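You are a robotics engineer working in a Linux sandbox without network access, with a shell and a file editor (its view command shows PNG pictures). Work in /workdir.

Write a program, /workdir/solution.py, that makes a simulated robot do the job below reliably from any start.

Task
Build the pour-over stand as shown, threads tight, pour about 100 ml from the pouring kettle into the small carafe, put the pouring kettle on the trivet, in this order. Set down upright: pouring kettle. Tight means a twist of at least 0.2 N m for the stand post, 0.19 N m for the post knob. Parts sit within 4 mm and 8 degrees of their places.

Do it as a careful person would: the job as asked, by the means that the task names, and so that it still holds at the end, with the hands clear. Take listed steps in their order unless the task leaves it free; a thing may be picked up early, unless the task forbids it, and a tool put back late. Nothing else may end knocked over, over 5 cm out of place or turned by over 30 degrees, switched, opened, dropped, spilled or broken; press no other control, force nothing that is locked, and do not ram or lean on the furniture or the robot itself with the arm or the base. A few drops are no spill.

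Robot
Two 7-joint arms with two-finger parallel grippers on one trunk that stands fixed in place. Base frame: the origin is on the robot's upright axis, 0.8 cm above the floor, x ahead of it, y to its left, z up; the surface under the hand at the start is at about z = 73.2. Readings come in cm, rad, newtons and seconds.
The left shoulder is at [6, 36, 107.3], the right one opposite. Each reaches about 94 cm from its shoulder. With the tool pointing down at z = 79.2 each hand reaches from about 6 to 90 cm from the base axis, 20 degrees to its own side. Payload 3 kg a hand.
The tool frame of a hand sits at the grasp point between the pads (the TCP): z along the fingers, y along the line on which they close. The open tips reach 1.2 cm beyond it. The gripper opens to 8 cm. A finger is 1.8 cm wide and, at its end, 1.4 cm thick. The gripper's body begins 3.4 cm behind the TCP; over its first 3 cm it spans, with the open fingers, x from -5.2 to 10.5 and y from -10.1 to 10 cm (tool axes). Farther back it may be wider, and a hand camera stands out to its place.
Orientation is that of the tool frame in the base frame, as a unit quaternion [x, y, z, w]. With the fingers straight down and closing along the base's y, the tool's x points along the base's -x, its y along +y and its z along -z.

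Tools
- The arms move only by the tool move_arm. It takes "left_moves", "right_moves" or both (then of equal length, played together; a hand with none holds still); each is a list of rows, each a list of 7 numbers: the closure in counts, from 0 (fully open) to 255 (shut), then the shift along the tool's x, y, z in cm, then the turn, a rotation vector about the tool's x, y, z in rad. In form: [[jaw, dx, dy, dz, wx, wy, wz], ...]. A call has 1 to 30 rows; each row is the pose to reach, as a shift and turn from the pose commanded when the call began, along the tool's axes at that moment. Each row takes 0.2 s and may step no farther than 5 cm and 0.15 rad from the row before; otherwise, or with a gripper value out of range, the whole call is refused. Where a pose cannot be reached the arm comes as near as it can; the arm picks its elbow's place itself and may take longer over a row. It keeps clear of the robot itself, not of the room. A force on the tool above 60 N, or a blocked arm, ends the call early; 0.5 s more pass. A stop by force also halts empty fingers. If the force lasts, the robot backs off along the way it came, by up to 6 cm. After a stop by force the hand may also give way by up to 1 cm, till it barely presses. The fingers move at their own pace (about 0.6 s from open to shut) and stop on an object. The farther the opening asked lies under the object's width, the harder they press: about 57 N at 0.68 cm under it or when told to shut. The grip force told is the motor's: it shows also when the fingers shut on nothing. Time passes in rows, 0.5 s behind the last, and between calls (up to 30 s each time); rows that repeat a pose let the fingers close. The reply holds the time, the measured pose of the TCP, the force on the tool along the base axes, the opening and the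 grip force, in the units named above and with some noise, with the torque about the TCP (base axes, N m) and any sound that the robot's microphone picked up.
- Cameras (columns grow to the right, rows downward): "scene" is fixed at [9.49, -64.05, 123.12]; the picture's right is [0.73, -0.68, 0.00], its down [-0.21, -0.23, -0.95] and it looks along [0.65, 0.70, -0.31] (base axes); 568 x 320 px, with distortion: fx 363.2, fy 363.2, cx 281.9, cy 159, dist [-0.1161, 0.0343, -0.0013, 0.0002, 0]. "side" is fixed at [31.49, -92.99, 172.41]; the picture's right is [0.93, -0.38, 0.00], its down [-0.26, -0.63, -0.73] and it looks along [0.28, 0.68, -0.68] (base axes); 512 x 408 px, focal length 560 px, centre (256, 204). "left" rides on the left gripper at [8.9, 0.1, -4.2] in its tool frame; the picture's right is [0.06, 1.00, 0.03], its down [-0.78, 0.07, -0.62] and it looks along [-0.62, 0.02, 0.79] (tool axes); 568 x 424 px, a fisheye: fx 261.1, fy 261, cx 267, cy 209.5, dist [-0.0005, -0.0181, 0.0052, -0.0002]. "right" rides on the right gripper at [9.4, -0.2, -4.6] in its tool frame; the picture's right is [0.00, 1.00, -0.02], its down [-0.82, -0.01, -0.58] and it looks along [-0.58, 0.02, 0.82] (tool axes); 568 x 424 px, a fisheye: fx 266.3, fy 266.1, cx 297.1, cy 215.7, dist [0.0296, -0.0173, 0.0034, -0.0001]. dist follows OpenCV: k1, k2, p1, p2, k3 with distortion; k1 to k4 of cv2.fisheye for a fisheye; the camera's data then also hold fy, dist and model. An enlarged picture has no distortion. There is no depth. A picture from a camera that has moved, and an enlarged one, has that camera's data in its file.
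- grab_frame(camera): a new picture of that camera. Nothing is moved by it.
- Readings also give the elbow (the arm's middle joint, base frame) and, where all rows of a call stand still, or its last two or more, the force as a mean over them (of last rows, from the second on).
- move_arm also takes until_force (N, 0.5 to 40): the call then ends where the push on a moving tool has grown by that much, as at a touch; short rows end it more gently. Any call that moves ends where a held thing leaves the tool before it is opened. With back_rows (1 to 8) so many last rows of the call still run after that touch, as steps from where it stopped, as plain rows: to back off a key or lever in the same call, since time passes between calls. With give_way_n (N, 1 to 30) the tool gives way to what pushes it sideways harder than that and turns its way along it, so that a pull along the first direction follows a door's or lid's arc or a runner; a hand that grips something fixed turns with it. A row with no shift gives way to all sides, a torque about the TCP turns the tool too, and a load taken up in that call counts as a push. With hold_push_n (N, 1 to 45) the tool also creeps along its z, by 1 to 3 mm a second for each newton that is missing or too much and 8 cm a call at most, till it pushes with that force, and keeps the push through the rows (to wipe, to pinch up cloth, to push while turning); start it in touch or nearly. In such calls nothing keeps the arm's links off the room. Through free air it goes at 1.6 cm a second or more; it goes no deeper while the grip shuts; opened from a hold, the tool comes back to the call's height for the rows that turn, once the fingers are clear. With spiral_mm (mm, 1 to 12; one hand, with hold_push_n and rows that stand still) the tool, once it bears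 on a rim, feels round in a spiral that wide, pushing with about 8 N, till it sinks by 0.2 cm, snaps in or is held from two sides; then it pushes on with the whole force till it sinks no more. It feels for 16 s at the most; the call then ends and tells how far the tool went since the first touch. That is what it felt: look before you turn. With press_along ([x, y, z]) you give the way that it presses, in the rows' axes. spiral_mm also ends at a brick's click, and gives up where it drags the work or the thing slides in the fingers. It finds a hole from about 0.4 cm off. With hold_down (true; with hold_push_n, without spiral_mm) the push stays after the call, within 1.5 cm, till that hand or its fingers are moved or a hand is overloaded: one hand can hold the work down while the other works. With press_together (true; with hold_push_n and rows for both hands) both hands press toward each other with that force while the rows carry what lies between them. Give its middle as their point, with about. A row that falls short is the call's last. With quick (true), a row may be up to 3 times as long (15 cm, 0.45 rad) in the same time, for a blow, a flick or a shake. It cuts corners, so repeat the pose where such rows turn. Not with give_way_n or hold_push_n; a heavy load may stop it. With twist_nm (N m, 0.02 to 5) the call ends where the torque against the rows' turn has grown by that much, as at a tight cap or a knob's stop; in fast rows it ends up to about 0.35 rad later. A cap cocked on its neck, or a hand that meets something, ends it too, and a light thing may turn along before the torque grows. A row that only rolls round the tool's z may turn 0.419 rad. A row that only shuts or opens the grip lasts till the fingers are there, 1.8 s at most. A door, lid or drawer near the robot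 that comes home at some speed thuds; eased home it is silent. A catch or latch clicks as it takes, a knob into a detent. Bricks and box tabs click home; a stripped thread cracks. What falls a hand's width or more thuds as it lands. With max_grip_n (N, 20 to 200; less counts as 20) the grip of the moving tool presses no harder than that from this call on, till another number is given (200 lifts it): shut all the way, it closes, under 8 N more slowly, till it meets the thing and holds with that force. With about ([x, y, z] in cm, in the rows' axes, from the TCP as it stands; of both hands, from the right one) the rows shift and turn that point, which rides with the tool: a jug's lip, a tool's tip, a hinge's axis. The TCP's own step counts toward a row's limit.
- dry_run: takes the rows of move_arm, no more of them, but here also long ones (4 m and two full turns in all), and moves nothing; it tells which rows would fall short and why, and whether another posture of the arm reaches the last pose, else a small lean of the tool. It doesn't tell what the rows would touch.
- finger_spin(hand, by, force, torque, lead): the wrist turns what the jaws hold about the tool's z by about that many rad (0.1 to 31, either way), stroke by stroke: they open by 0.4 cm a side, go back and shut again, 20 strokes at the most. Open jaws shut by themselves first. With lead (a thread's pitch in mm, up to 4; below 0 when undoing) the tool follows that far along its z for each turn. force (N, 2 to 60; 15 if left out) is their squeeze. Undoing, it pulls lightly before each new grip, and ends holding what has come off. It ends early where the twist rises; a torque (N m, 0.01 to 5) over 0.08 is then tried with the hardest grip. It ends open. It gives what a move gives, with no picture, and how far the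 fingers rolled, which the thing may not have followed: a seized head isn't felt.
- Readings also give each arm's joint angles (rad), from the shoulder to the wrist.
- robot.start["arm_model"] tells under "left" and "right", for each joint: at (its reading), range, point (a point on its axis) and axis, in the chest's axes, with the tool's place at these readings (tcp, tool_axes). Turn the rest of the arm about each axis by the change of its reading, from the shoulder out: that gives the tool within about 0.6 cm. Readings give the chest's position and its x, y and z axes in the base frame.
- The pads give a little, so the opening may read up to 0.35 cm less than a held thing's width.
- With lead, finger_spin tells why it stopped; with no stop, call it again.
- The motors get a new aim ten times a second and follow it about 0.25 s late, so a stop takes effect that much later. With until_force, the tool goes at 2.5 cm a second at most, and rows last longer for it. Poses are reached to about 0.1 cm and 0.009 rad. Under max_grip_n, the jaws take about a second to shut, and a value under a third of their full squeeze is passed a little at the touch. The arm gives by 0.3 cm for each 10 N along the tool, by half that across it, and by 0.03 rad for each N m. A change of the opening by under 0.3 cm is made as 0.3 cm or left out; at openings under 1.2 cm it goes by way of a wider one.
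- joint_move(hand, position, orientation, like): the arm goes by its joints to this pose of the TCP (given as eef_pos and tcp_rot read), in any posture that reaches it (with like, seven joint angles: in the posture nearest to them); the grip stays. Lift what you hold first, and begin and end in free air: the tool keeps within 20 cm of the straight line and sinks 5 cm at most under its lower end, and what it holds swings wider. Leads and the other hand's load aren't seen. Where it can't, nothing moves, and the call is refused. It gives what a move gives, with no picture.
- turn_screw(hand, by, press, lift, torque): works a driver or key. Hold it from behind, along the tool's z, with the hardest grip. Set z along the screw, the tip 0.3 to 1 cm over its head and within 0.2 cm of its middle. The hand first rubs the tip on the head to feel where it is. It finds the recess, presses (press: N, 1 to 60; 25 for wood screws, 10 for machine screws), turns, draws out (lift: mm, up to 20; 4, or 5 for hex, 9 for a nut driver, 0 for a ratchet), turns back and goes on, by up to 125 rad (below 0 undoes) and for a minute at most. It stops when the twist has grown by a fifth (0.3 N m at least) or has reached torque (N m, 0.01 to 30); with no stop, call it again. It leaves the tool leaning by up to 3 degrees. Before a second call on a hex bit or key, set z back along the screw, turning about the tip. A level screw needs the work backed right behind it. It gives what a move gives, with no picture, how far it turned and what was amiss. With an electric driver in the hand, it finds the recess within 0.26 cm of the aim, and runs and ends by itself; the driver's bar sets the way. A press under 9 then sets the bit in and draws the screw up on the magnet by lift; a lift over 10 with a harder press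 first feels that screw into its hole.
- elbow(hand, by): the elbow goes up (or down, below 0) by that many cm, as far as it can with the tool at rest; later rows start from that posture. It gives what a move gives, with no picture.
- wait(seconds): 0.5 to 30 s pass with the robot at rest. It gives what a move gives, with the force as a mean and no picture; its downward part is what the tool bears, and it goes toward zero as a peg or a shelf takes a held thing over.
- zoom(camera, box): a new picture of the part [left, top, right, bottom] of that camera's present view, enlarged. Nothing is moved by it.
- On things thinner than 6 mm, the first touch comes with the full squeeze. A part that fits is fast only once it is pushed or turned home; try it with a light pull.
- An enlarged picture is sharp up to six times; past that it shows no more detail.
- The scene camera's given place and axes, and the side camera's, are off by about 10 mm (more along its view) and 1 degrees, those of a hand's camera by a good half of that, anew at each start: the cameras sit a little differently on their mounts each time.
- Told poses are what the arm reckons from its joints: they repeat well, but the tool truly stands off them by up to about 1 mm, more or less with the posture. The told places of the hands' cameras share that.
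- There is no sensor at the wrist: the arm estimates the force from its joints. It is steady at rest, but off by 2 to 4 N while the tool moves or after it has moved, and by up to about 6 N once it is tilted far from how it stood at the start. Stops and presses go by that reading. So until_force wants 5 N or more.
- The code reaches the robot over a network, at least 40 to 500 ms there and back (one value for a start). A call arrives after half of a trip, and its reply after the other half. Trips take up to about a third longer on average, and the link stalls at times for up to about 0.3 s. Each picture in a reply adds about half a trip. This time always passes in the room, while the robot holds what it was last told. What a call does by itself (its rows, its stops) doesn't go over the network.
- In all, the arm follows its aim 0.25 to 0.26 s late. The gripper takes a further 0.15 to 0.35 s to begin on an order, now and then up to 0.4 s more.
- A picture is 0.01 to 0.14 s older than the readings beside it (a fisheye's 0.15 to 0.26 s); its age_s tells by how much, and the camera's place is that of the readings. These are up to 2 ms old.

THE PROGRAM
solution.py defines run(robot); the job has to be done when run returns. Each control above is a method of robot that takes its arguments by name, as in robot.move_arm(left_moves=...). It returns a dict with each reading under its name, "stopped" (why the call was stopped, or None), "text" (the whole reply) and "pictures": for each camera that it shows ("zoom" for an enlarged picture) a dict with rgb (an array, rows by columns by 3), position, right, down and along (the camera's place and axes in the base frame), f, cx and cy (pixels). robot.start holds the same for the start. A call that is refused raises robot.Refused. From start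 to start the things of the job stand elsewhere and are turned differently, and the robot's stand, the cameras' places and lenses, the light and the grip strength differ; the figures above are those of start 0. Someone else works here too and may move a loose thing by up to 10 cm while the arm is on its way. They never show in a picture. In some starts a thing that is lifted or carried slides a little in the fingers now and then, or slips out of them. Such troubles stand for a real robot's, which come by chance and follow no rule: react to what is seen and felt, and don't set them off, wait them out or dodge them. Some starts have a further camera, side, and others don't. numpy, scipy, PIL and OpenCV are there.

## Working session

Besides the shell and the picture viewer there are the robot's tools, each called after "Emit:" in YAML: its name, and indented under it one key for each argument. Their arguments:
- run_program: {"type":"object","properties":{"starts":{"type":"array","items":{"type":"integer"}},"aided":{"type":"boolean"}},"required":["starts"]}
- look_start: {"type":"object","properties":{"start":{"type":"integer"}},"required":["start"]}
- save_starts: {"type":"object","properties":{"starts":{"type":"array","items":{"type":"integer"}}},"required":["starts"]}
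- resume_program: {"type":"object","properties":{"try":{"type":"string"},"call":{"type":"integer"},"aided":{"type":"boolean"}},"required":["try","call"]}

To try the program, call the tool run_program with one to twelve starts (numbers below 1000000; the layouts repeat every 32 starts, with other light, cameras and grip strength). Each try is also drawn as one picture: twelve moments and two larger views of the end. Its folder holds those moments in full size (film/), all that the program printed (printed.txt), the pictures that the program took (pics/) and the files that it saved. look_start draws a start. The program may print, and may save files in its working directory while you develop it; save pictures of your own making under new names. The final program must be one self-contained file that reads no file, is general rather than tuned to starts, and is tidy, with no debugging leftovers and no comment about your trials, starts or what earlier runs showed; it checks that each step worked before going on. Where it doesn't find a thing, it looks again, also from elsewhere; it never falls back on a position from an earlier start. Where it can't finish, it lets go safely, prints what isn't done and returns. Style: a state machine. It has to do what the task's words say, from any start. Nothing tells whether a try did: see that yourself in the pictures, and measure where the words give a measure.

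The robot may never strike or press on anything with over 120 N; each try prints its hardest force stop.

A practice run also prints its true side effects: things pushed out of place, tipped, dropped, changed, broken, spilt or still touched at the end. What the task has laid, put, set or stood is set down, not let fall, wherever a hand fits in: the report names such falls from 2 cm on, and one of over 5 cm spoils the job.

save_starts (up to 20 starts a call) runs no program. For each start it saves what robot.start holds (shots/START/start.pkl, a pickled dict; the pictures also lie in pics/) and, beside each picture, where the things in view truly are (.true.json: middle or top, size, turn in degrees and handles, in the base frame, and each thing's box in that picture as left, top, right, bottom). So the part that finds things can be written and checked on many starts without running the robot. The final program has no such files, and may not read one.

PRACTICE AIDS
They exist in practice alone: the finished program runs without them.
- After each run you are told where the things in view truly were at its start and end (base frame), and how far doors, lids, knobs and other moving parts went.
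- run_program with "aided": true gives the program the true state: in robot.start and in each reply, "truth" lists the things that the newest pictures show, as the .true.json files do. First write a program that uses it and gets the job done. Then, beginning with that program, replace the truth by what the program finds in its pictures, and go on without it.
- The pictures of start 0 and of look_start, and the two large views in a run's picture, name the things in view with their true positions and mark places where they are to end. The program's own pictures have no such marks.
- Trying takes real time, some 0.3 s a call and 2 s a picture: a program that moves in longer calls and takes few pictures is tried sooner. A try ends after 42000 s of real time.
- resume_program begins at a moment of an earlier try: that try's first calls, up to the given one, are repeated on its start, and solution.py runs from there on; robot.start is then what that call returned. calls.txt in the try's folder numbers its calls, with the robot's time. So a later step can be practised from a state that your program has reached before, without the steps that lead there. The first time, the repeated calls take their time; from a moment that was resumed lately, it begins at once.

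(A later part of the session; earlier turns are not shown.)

View /workdir/tmp/a.png

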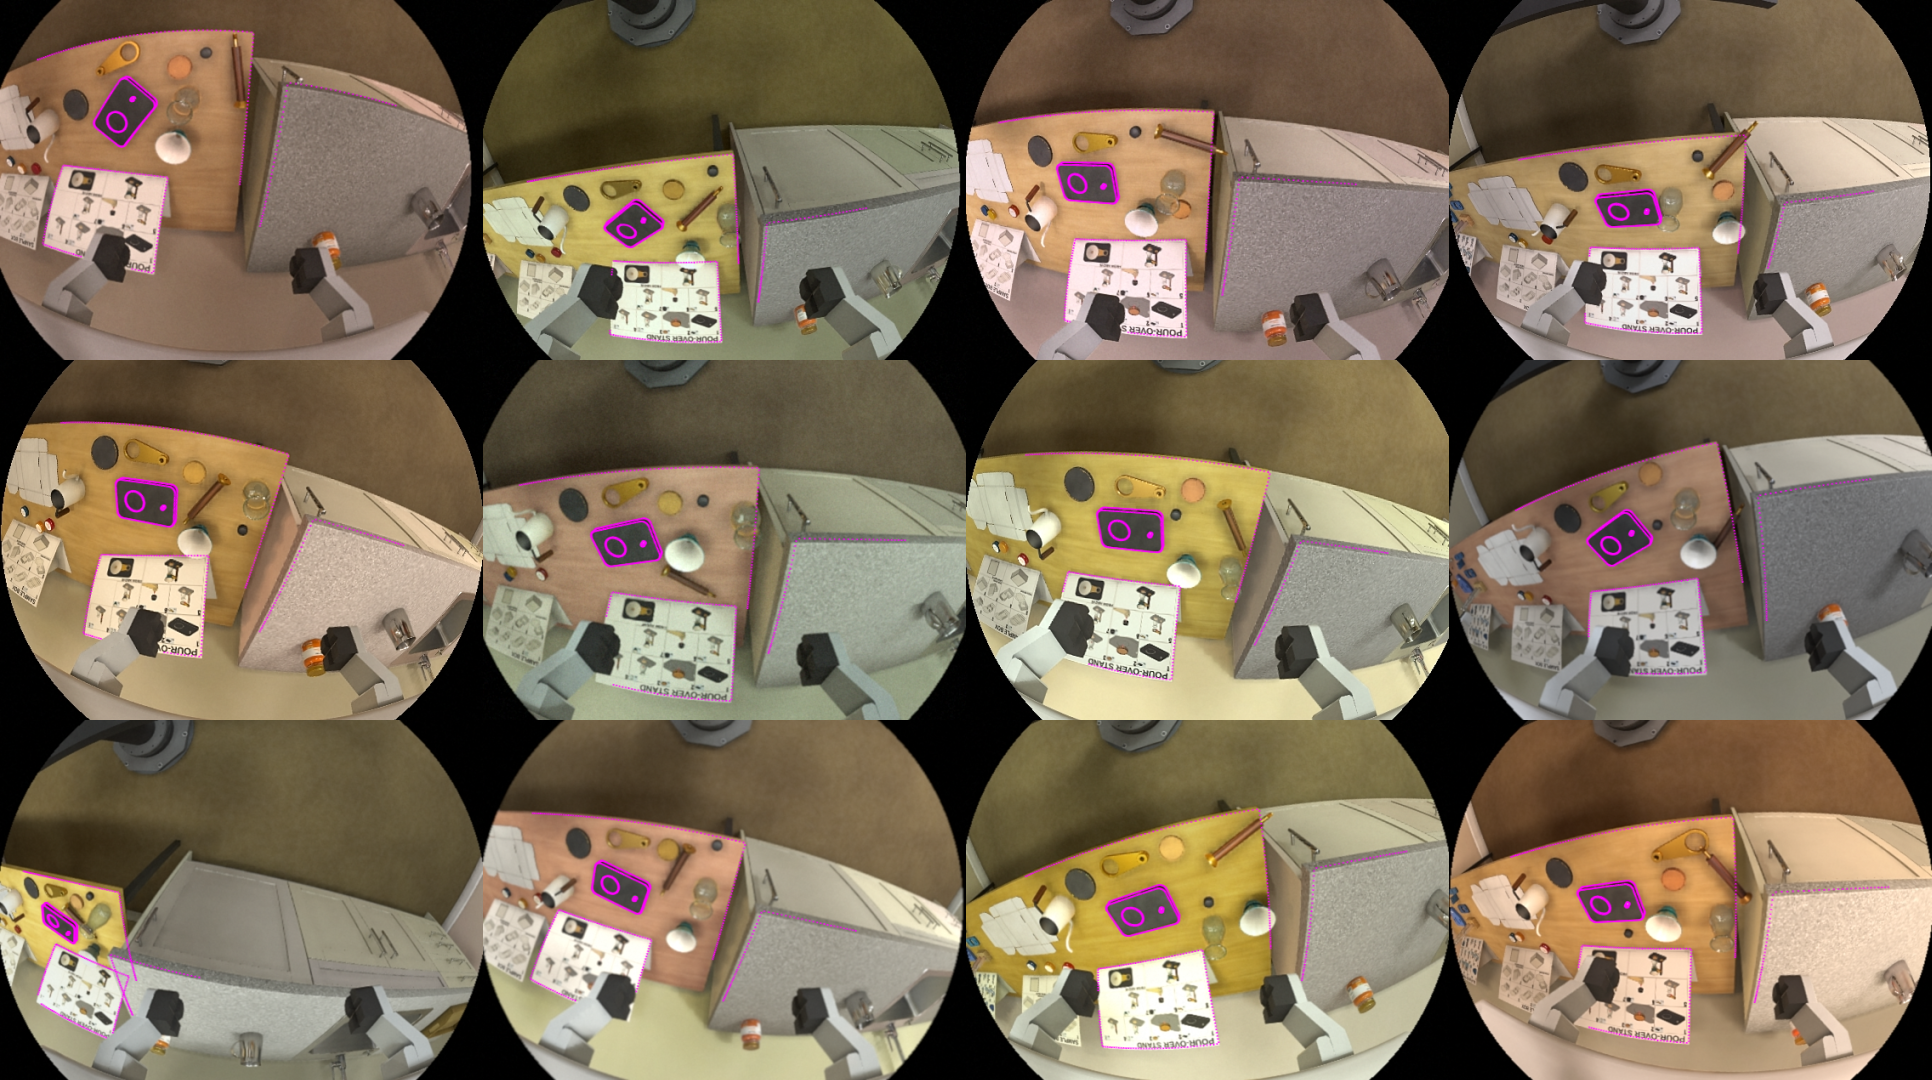

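```bash
cd /workdir && ls -la . src tools data && wc -l src/* tools/*
```

```text
.:
total 52
drwxr-xr-x 10 agent agent 4096 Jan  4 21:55 .
drwxr-xr-x 22 root  root  4096 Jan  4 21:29 ..
drwxr-xr-x  2 agent agent 4096 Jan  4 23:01 data
drwxr-xr-x  2 agent agent 4096 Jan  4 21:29 pics
drwxr-xr-x 33 agent agent 4096 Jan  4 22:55 runs
drwxr-xr-x 18 agent agent 4096 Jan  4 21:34 shots
-rw-r--r--  1 agent agent 1530 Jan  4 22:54 solution.py
drwxr-xr-x  3 agent agent 4096 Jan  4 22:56 src
drwxr-xr-x  3 agent agent 4096 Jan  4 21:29 start0
drwxr-xr-x  2 agent agent 4096 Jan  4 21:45 tmp
drwxr-xr-x  2 agent agent 4096 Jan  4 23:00 tools

data:
total 28
drwxr-xr-x  2 agent agent  4096 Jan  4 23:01 .
drwxr-xr-x 10 agent agent  4096 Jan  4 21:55 ..
-rw-r--r--  1 agent agent   293 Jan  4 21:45 cal0.pkl
-rw-r--r--  1 agent agent 12600 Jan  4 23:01 vis1.pkl

src:
total 60
drwxr-xr-x  3 agent agent  4096 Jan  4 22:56 .
drwxr-xr-x 10 agent agent  4096 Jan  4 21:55 ..
drwxr-xr-x  2 agent agent  4096 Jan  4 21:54 __pycache__
-rw-r--r--  1 agent agent  2605 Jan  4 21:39 a_geometry.py
-rw-r--r--  1 agent agent  7169 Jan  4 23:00 b_shapes.py
-rw-r--r--  1 agent agent  4413 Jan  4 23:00 c_things.py
-rw-r--r--  1 agent agent 16244 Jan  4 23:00 d_vision.py
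-rw-r--r--  1 agent agent  3187 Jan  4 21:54 e_kinematics.py
-rw-r--r--  1 agent agent  3963 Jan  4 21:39 x_explore.py
-rw-r--r--  1 agent agent  2087 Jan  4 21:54 x_head.py

tools:
total 64
drwxr-xr-x  2 agent agent 4096 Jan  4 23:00 .
drwxr-xr-x 10 agent agent 4096 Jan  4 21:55 ..
-rw-r--r--  1 agent agent 3386 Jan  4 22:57 fingcal.py
-rw-r--r--  1 agent agent 4103 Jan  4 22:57 fingmodel.py
-rw-r--r--  1 agent agent 4335 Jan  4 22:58 fingmodel2.py
-rw-r--r--  1 agent agent 4458 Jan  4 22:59 fingmodel3.py
-rw-r--r--  1 agent agent 1094 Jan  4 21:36 mont.py
-rw-r--r--  1 agent agent 1379 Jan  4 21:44 rect.py
-rw-r--r--  1 agent agent  622 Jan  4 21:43 showlog.py
-rw-r--r--  1 agent agent 1945 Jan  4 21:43 siftba.py
-rw-r--r--  1 agent agent  366 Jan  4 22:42 tags.py
-rw-r--r--  1 agent agent 1989 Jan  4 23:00 vis1.py
-rw-r--r--  1 agent agent 1046 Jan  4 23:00 vlib.py
      0 src/__pycache__
     87 src/a_geometry.py
    136 src/b_shapes.py
     60 src/c_things.py
    306 src/d_vision.py
     58 src/e_kinematics.py
     69 src/x_explore.py
     25 src/x_head.py
     54 tools/fingcal.py
     59 tools/fingmodel.py
     61 tools/fingmodel2.py
     60 tools/fingmodel3.py
     17 tools/mont.py
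     19 tools/rect.py
      7 tools/showlog.py
     35 tools/siftba.py
      6 tools/tags.py
     22 tools/vis1.py
     20 tools/vlib.py
   1101 totalwc: src/__pycache__: Is a directory
```

```bash
cd /workdir && cat src/a_geometry.py src/b_shapes.py src/c_things.py
```

```text
import cv2
import numpy as np
from scipy import ndimage
from scipy.spatial.transform import Rotation

UP = np.array([0.0, 0.0, 1.0])


# ---------------------------------------------------------------- geometry (cm, rad; poses are 4x4)

def unit(v):
    v = np.asarray(v, float)
    return v / np.maximum(np.linalg.norm(v, axis=-1, keepdims=True), 1e-12)


def norm(v):
    return np.linalg.norm(v, axis=-1)


def wrap(angle):
    return (angle + np.pi) % (2 * np.pi) - np.pi


def heading(angle):
    return np.stack([np.cos(angle), np.sin(angle), np.zeros_like(angle)], -1)


def pose(position=(0, 0, 0), rotation=np.eye(3)):
    position, rotation = np.asarray(position, float), np.asarray(rotation, float)
    out = np.zeros(np.broadcast_shapes(position.shape[:-1], rotation.shape[:-2]) + (4, 4))
    out[..., :3, :3], out[..., :3, 3], out[..., 3, 3] = rotation, position, 1
    return out


def shift(x=0.0, y=0.0, z=0.0):
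    return pose(np.stack(np.broadcast_arrays(x, y, z), -1))


def turn(x=0.0, y=0.0, z=0.0):
    vector = np.stack(np.broadcast_arrays(x, y, z), -1).astype(float)
    matrices = Rotation.from_rotvec(vector.reshape(-1, 3)).as_matrix()
    return pose(rotation=matrices.reshape(vector.shape[:-1] + (3, 3)))


def rotvec(poses):
    vectors = Rotation.from_matrix(poses[..., :3, :3].reshape(-1, 3, 3)).as_rotvec()
    return vectors.reshape(poses.shape[:-2] + (3,))


def inverse(poses):
    back = np.swapaxes(poses[..., :3, :3], -1, -2)
    return pose(-(back @ poses[..., :3, 3:])[..., 0], back)


def place(poses):
    return poses[..., :3, 3]


def yaw_of(poses):
    return np.arctan2(poses[..., 1, 0], poses[..., 0, 0])


def apply(poses, points):
    """Points (n, 3) carried by one pose, or by each of many."""
    points = np.asarray(points, float)
    if points.ndim == 1:
        return poses[..., :3, :3] @ points + place(poses)
    return points @ np.swapaxes(poses[..., :3, :3], -1, -2) + poses[..., None, :3, 3]


def frame(position, z_axis, x_hint):
    """The pose with this z axis whose x axis is nearest to the hint."""
    z, hint = np.broadcast_arrays(unit(z_axis), np.asarray(x_hint, float))
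    y = unit(np.cross(z, hint))
    return pose(position, np.stack([np.cross(y, z), y, z], -1))


def blend(a, b, share):
    """The pose that share of the straight way from a to b."""
    out = a @ turn(*np.moveaxis(rotvec(inverse(a) @ b) * share, -1, 0))
    out[..., :3, 3] = place(a) + (place(b) - place(a)) * share
    return out


def apart(a, b):
    """Distance and angle between poses."""
    return norm(place(a) - place(b)), norm(rotvec(inverse(a) @ b))
from a_geometry import *


# ---------------------------------------------------------------- shapes

def lathe(profile, at=np.eye(4), sides=48):
    """Rings of a solid of revolution; the (radius, height) profile runs outward, up and inward."""
    around = heading(np.arange(sides) * 2 * np.pi / sides)
    return np.array([apply(at, around * max(r, 1e-3) + UP * z) for r, z in profile])


def plate(discs, profile, sides=64):
    """Rings round the hull of discs (x, y, radius), one for each (inset, height); inset None is a cap."""
    discs = np.array(discs, float)
    around = heading((np.arange(sides) + 0.5) * 2 * np.pi / sides)
    outer = discs[np.argmax(around[:, :2] @ discs[:, :2].T + discs[:, 2], 1)]
    outline = outer * [1, 1, 0] + around * outer[:, 2:]
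    cap = outline.mean(0) + 1e-3 * (outline - outline.mean(0))
    return np.array([(cap if inset is None else outline - around * inset) + UP * z for inset, z in profile])


def block(low, high, radius=0.02, sides=16):
    discs = [(x, y, radius) for x in (low[0] + radius, high[0] - radius) for y in (low[1] + radius, high[1] - radius)]
    return plate(discs, [(None, low[2]), (0, low[2]), (0, high[2]), (None, high[2])], sides)


def tube(line, sides=20):
    """Rings along a line of (x, z, radius) in the xz plane."""
    line = np.array(line, float)
    middles = np.stack([line[:, 0], 0 * line[:, 0], line[:, 1]], -1)
    ways = np.gradient(middles, axis=0)
    return np.array([lathe([(r, 0)], frame(m, w, [0, 1, 0]), sides)[0] for m, w, r in zip(middles, ways, line[:, 2])])


def spread(count):
    """For items cut into these numbers of pieces: each piece's item and the share at its middle."""
    item = np.repeat(np.arange(len(count)), count)
    return item, (np.arange(len(item)) - np.repeat(np.cumsum(count) - count, count) + 0.5) / count[item]


def thin_out(points, spacing):
    return np.unique(np.round(points / spacing).astype(int), axis=0, return_index=True)[1]


class Shape:
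    """A rigid thing made of (rings, tone) skins: its edges, its surface and the distance to it."""

    def __init__(self, *skins, fine=0.2):
        self.fine, self.grid = fine, None
        edges, faces = zip(*(self._skin(rings, tone) for rings, tone in skins))
        self.edge, self.tangent, self.side_a, self.side_b, self.length = (np.concatenate(v) for v in zip(*edges))
        self.surface, self.normal, self.tone = (np.concatenate(v) for v in zip(*faces))
        self.sharp = np.sum(self.side_a * self.side_b, -1) < 0.77
        self.low, self.high = self.surface.min(0), self.surface.max(0)
        self.middle = (self.low + self.high) / 2
        self.radius = norm(self.surface - self.middle).max()
        self.hull = self.surface[thin_out(self.surface, 1.0)]
        samples = thin_out(self.surface, 5 * fine)
        self.samples = samples[self.tone[samples] > 0]

    def _skin(self, rings, tone):
        ahead = np.roll(rings, -1, 1)
        facing = unit(np.cross(ahead[1:] - rings[:-1], rings[1:] - ahead[:-1]))
        rims = np.concatenate([-facing[:1], facing, -facing[-1:]])
        pairs = ((rings, rings[:-1]), (ahead, rings[1:]), (rims[:-1], np.roll(facing, 1, 1)), (rims[1:], facing))
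        start, end, side_a, side_b = (np.concatenate([v.reshape(-1, 3) for v in pair]) for pair in pairs)
        length = norm(end - start)
        count = np.ceil((length - 0.02) / (1.5 * self.fine)).astype(int)
        i, share = spread(count)
        edges = (start[i] + (end - start)[i] * share[:, None], unit(end - start)[i], side_a[i], side_b[i],
                 length[i] / count[i])
        a, b, c, d = (v.reshape(-1, 3) for v in (rings[:-1], ahead[:-1], rings[1:], ahead[1:]))
        i, share = spread(np.ceil(norm(c - a) / (0.7 * self.fine)).astype(int))
        start, end = a[i] + (c - a)[i] * share[:, None], b[i] + (d - b)[i] * share[:, None]
        j, share = spread(np.ceil(norm(end - start) / (0.7 * self.fine)).astype(int))
        return edges, (start[j] + (end - start)[j] * share[:, None], facing.reshape(-1, 3)[i[j]], np.full(len(j), tone))

    def distance(self, points):
        """Distance from the surface, for points in the shape's frame."""
        pad = np.full(3, 12 * self.fine)
        if self.grid is None:
            free = np.ones(np.ceil((self.high - self.low + 2 * pad) / self.fine).astype(int) + 2, bool)
            free[tuple(np.round((self.surface - self.low + pad) / self.fine).astype(int).T)] = False
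            self.grid = (ndimage.distance_transform_edt(free) * self.fine).astype(np.float32)
        near = np.clip(points, self.low - pad, self.high + pad)
        cell = ((near - self.low + pad) / self.fine + 0.5).astype(int)
        inner = self.grid[cell[..., 0], cell[..., 1], cell[..., 2]]
        return np.maximum(inner, norm(points - np.clip(points, self.low, self.high)))

    def hides(self, points, eye):
        """Which points the shape hides from the eye (all in the shape's frame)."""
        way = unit(eye - points)
        along = np.sum((self.middle - points) * way, -1)
        half = np.sqrt(np.maximum(self.radius ** 2 - norm(points + way * along[:, None] - self.middle) ** 2, 0))
        gone, end = np.maximum(along - half, 0), np.minimum(along + half, norm(eye - points))
        hidden = np.zeros(len(points), bool)
        live = np.flatnonzero(gone < end)
        while len(live):
            gap = self.distance(points[live] + way[live] * gone[live, None])
            hidden[live] = gap < 0.5 * self.fine
            gone[live] += np.maximum(gap - self.fine, 0.4 * self.fine)
            live = live[~hidden[live] & (gone[live] < end[live])]
        return hidden

    def contour(self, eye):
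        """The edges in sight from the eye: points, tangents and weights."""
        sight = eye - self.edge
        front_a, front_b = np.sum(self.side_a * sight, -1) > 0, np.sum(self.side_b * sight, -1) > 0
        i = np.flatnonzero((front_a != front_b) | (self.sharp & front_a))
        outward = unit(self.side_a[i] + self.side_b[i])
        seen = ~self.hides(self.edge[i] + (1.6 * outward + 2 * unit(sight[i])) * self.fine, eye)
        weight = self.length[i] * np.where(front_a[i] != front_b[i], 1.0, 0.4)
        return self.edge[i][seen], self.tangent[i][seen], weight[seen]

    def patches(self, eye):
        """Points of the surface that face the eye, and their tones."""
        i = self.samples[np.sum(self.normal[self.samples] * unit(eye - self.surface[self.samples]), -1) > 0.45]
        i = i[~self.hides(self.surface[i] + 2.5 * self.fine * self.normal[i], eye)]
        return self.surface[i], self.tone[i]


class Wire:
    """A thing known by a few straight edges only."""

    def __init__(self, segments, spacing):
        start, end = np.swapaxes(np.array(segments, float), 0, 1)
        i, share = spread(np.ceil(norm(end - start) / spacing).astype(int))
        self.edges = start[i] + (end - start)[i] * share[:, None], unit(end - start)[i], np.full(len(i), spacing)
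        self.hull = self.edges[0]
        self.middle = self.hull.mean(0)

    def contour(self, eye):
        return self.edges

    def patches(self, eye):
        return np.zeros((0, 3)), np.zeros(0, int)
from b_shapes import *


# ---------------------------------------------------------------- the things of the job, each with its foot at z = 0

PLAIN, BLACK, WHITE, WOOD, WARM, GREEN, GLASS = range(7)

BASE_TOP, RECESS_FLOOR, STUD_TOP, STUD_X, RECESS_X = 1.8, 1.4, 3.0, -6.25, 3.05
SPAN = RECESS_X - STUD_X
PAD_FLOOR, POST_SHOULDER, POST_TOP, ARM_TOP, HUB_TOP, FLANGE, TRIVET_TOP = 1.0, 14.8, 17.9, 1.0, 2.0, 2.0, 0.8
CARAFE_INSIDE = [(1.7, 9.0), (2.4, 7.0), (3.0, 4.6), (2.95, 1.4), (2.15, 0.35), (0, 0.35)]
KETTLE_INSIDE = [(3.1, 10.0), (4.0, 0.9), (3.9, 0.3), (0, 0.3)]
HANDLE = frame([-8.8, 0, 2.25], [1.15, 0, 6.15], [1, 0, 0])
SPOUT = [(4.0, 1.6, 0.55), (4.9, 1.65, 0.55), (5.6, 2.1, 0.55), (6.2, 3.1, 0.53), (6.75, 4.8, 0.5), (7.15, 6.5, 0.48),
         (7.6, 7.9, 0.46), (8.3, 8.95, 0.44), (9.1, 9.42, 0.43), (9.8, 9.45, 0.42), (10.7, 9.15, 0.4)]
FINGER_EDGES = np.array([[(0.873, 0.943, -0.35), (0.873, 0.943, 0.85)], [(0.883, 1.432, -0.35), (0.883, 1.432, 0.8)],
                         [(0.712, 0.3, 1.215), (0.712, 1.2, 1.215)], [(-0.813, 0.2, -0.455), (-0.813, 0.75, -0.455)],
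                         [(0.975, 1.644, -0.7), (0.975, 2.487, -2.0)], [(1.038, 2.526, -2.3), (1.038, 2.526, -3.1)],
                         [(-0.942, 0.889, -0.6), (-0.942, 1.369, -1.5)], [(1.405, -1.0, -3.321), (1.405, 0.8, -3.321)]])


def finger_wire(gap):
    """The edges of the fingers and the palm that the hand's camera sees, in the tool's frame."""
    one = FINGER_EDGES + [0, gap / 2, 0]
    return Wire(np.concatenate([one, one * [1, -1, 1]]), 0.15)


def build_shapes():
    corners = [(x, y, 1.8) for x in (-7.45, 7.45) for y in (-4.2, 4.2)]
    base = plate(corners, [(None, 0), (0, 0), (0, BASE_TOP - 0.06)])
    recess = plate([(RECESS_X, 0, 3.08)], [(0, BASE_TOP), (0, RECESS_FLOOR), (None, RECESS_FLOOR)])
    ring = plate([(SPAN, 0, 2.3)], [(0, 0), (0, ARM_TOP)])
    blade = plate([(0, 0, 1.3), (SPAN, 0, 2.95)], [(0, 0), (0, ARM_TOP - 0.04)])
    return {
        "room": Wire([[(0, -70, 0), (0, 0, 0)], [(0, 0, 0), (45, 0, 0)], [(8, 4.9, 16.9), (45, 4.9, 16.9)],
                      [(8, 4.9, 16.9), (8, 30, 16.9)]], 1.0),
        "leaflet": Wire([[(0, -21, 0.2), (0, 21, 0.2)], [(0, 21, 0.2), (14, 21, 26.4)], [(0, -21, 0.2), (14, -21, 26.4)],
                         [(14, -21, 26.4), (14, 21, 26.4)]], 1.0),
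        "base": Shape((np.concatenate([base, recess]), BLACK),
                      (lathe([(0.47, BASE_TOP), (0.45, STUD_TOP), (0, STUD_TOP)], shift(STUD_X), 16), PLAIN)),
        "trivet": Shape((lathe([(0, 0), (5, 0), (5, 0.7), (0, TRIVET_TOP)], sides=64), BLACK)),
        "cork pad": Shape((lathe([(0, 0), (3, 0), (3, 1), (2.95, 1.4), (2.8, 1.4), (2.6, PAD_FLOOR), (0, PAD_FLOOR)]), WARM),
                          fine=0.1),
        "carafe": Shape((lathe([(0, 0), (2.45, 0), (3.25, 1.3), (3.35, 2.5), (3.35, 4.6), (3.1, 5.8), (2.6, 7.4), (2.02, 9),
                                (2.02, 10.3), (2.2, 11), (2.65, 12.1), (2.3, 12.2), (1.7, 10.3)] + CARAFE_INSIDE), GLASS)),
        "post": Shape((lathe([(0, 0), (1.9, 0), (1.9, 0.3), (1.2, 1.3)], sides=32), WARM),
                      (lathe([(1.1, 1.3), (1.1, POST_SHOULDER), (0.5, POST_SHOULDER)], sides=32), WOOD),
                      (lathe([(0.5, POST_SHOULDER), (0.48, POST_TOP), (0, POST_TOP)], sides=24), PLAIN), fine=0.15),
        "brass arm": Shape((np.concatenate([ring[:1], blade, ring[::-1]]), WARM),
                           (lathe([(1.3, ARM_TOP), (1.3, HUB_TOP), (0.62, HUB_TOP), (0.56, 0)], sides=32), WARM), fine=0.15),
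        "knob": Shape((lathe([(0, 0), (1.39, 0), (1.39, 1.35), (1.18, 1.72), (0.6, 1.86), (0, 1.9)], sides=32), BLACK), fine=0.1),
        "dripper": Shape((lathe([(0, 0), (2.2, 0), (2.2, FLANGE), (2.9, FLANGE), (2.9, 2.5), (2.35, 2.5), (2.45, 2.85),
                                 (4.68, 6.92), (4.5, 7.05)], sides=64), GREEN),
                         (lathe([(4.5, 7.05), (2.1, 2.9), (0.7, 0.6)], sides=64), WHITE)),
        "kettle": Shape((lathe([(0, 0), (4.1, 0), (4.22, 0.9), (3.3, 9.8)], sides=64), WHITE),
                        (lathe([(3.3, 9.8), (3.35, 10.1)] + KETTLE_INSIDE, sides=64), PLAIN),
                        (lathe([(0, 0), (1.02, 0), (1.02, 6.25), (0, 6.25)], HANDLE, 24), WOOD),
                        (tube([(-7.6, 8.4, 0.38), (-7.2, 8.85, 0.38), (-6.7, 9.05, 0.38), (-3.6, 8.7, 0.38)]), BLACK),
                        (tube(SPOUT), WHITE)),
    }
```

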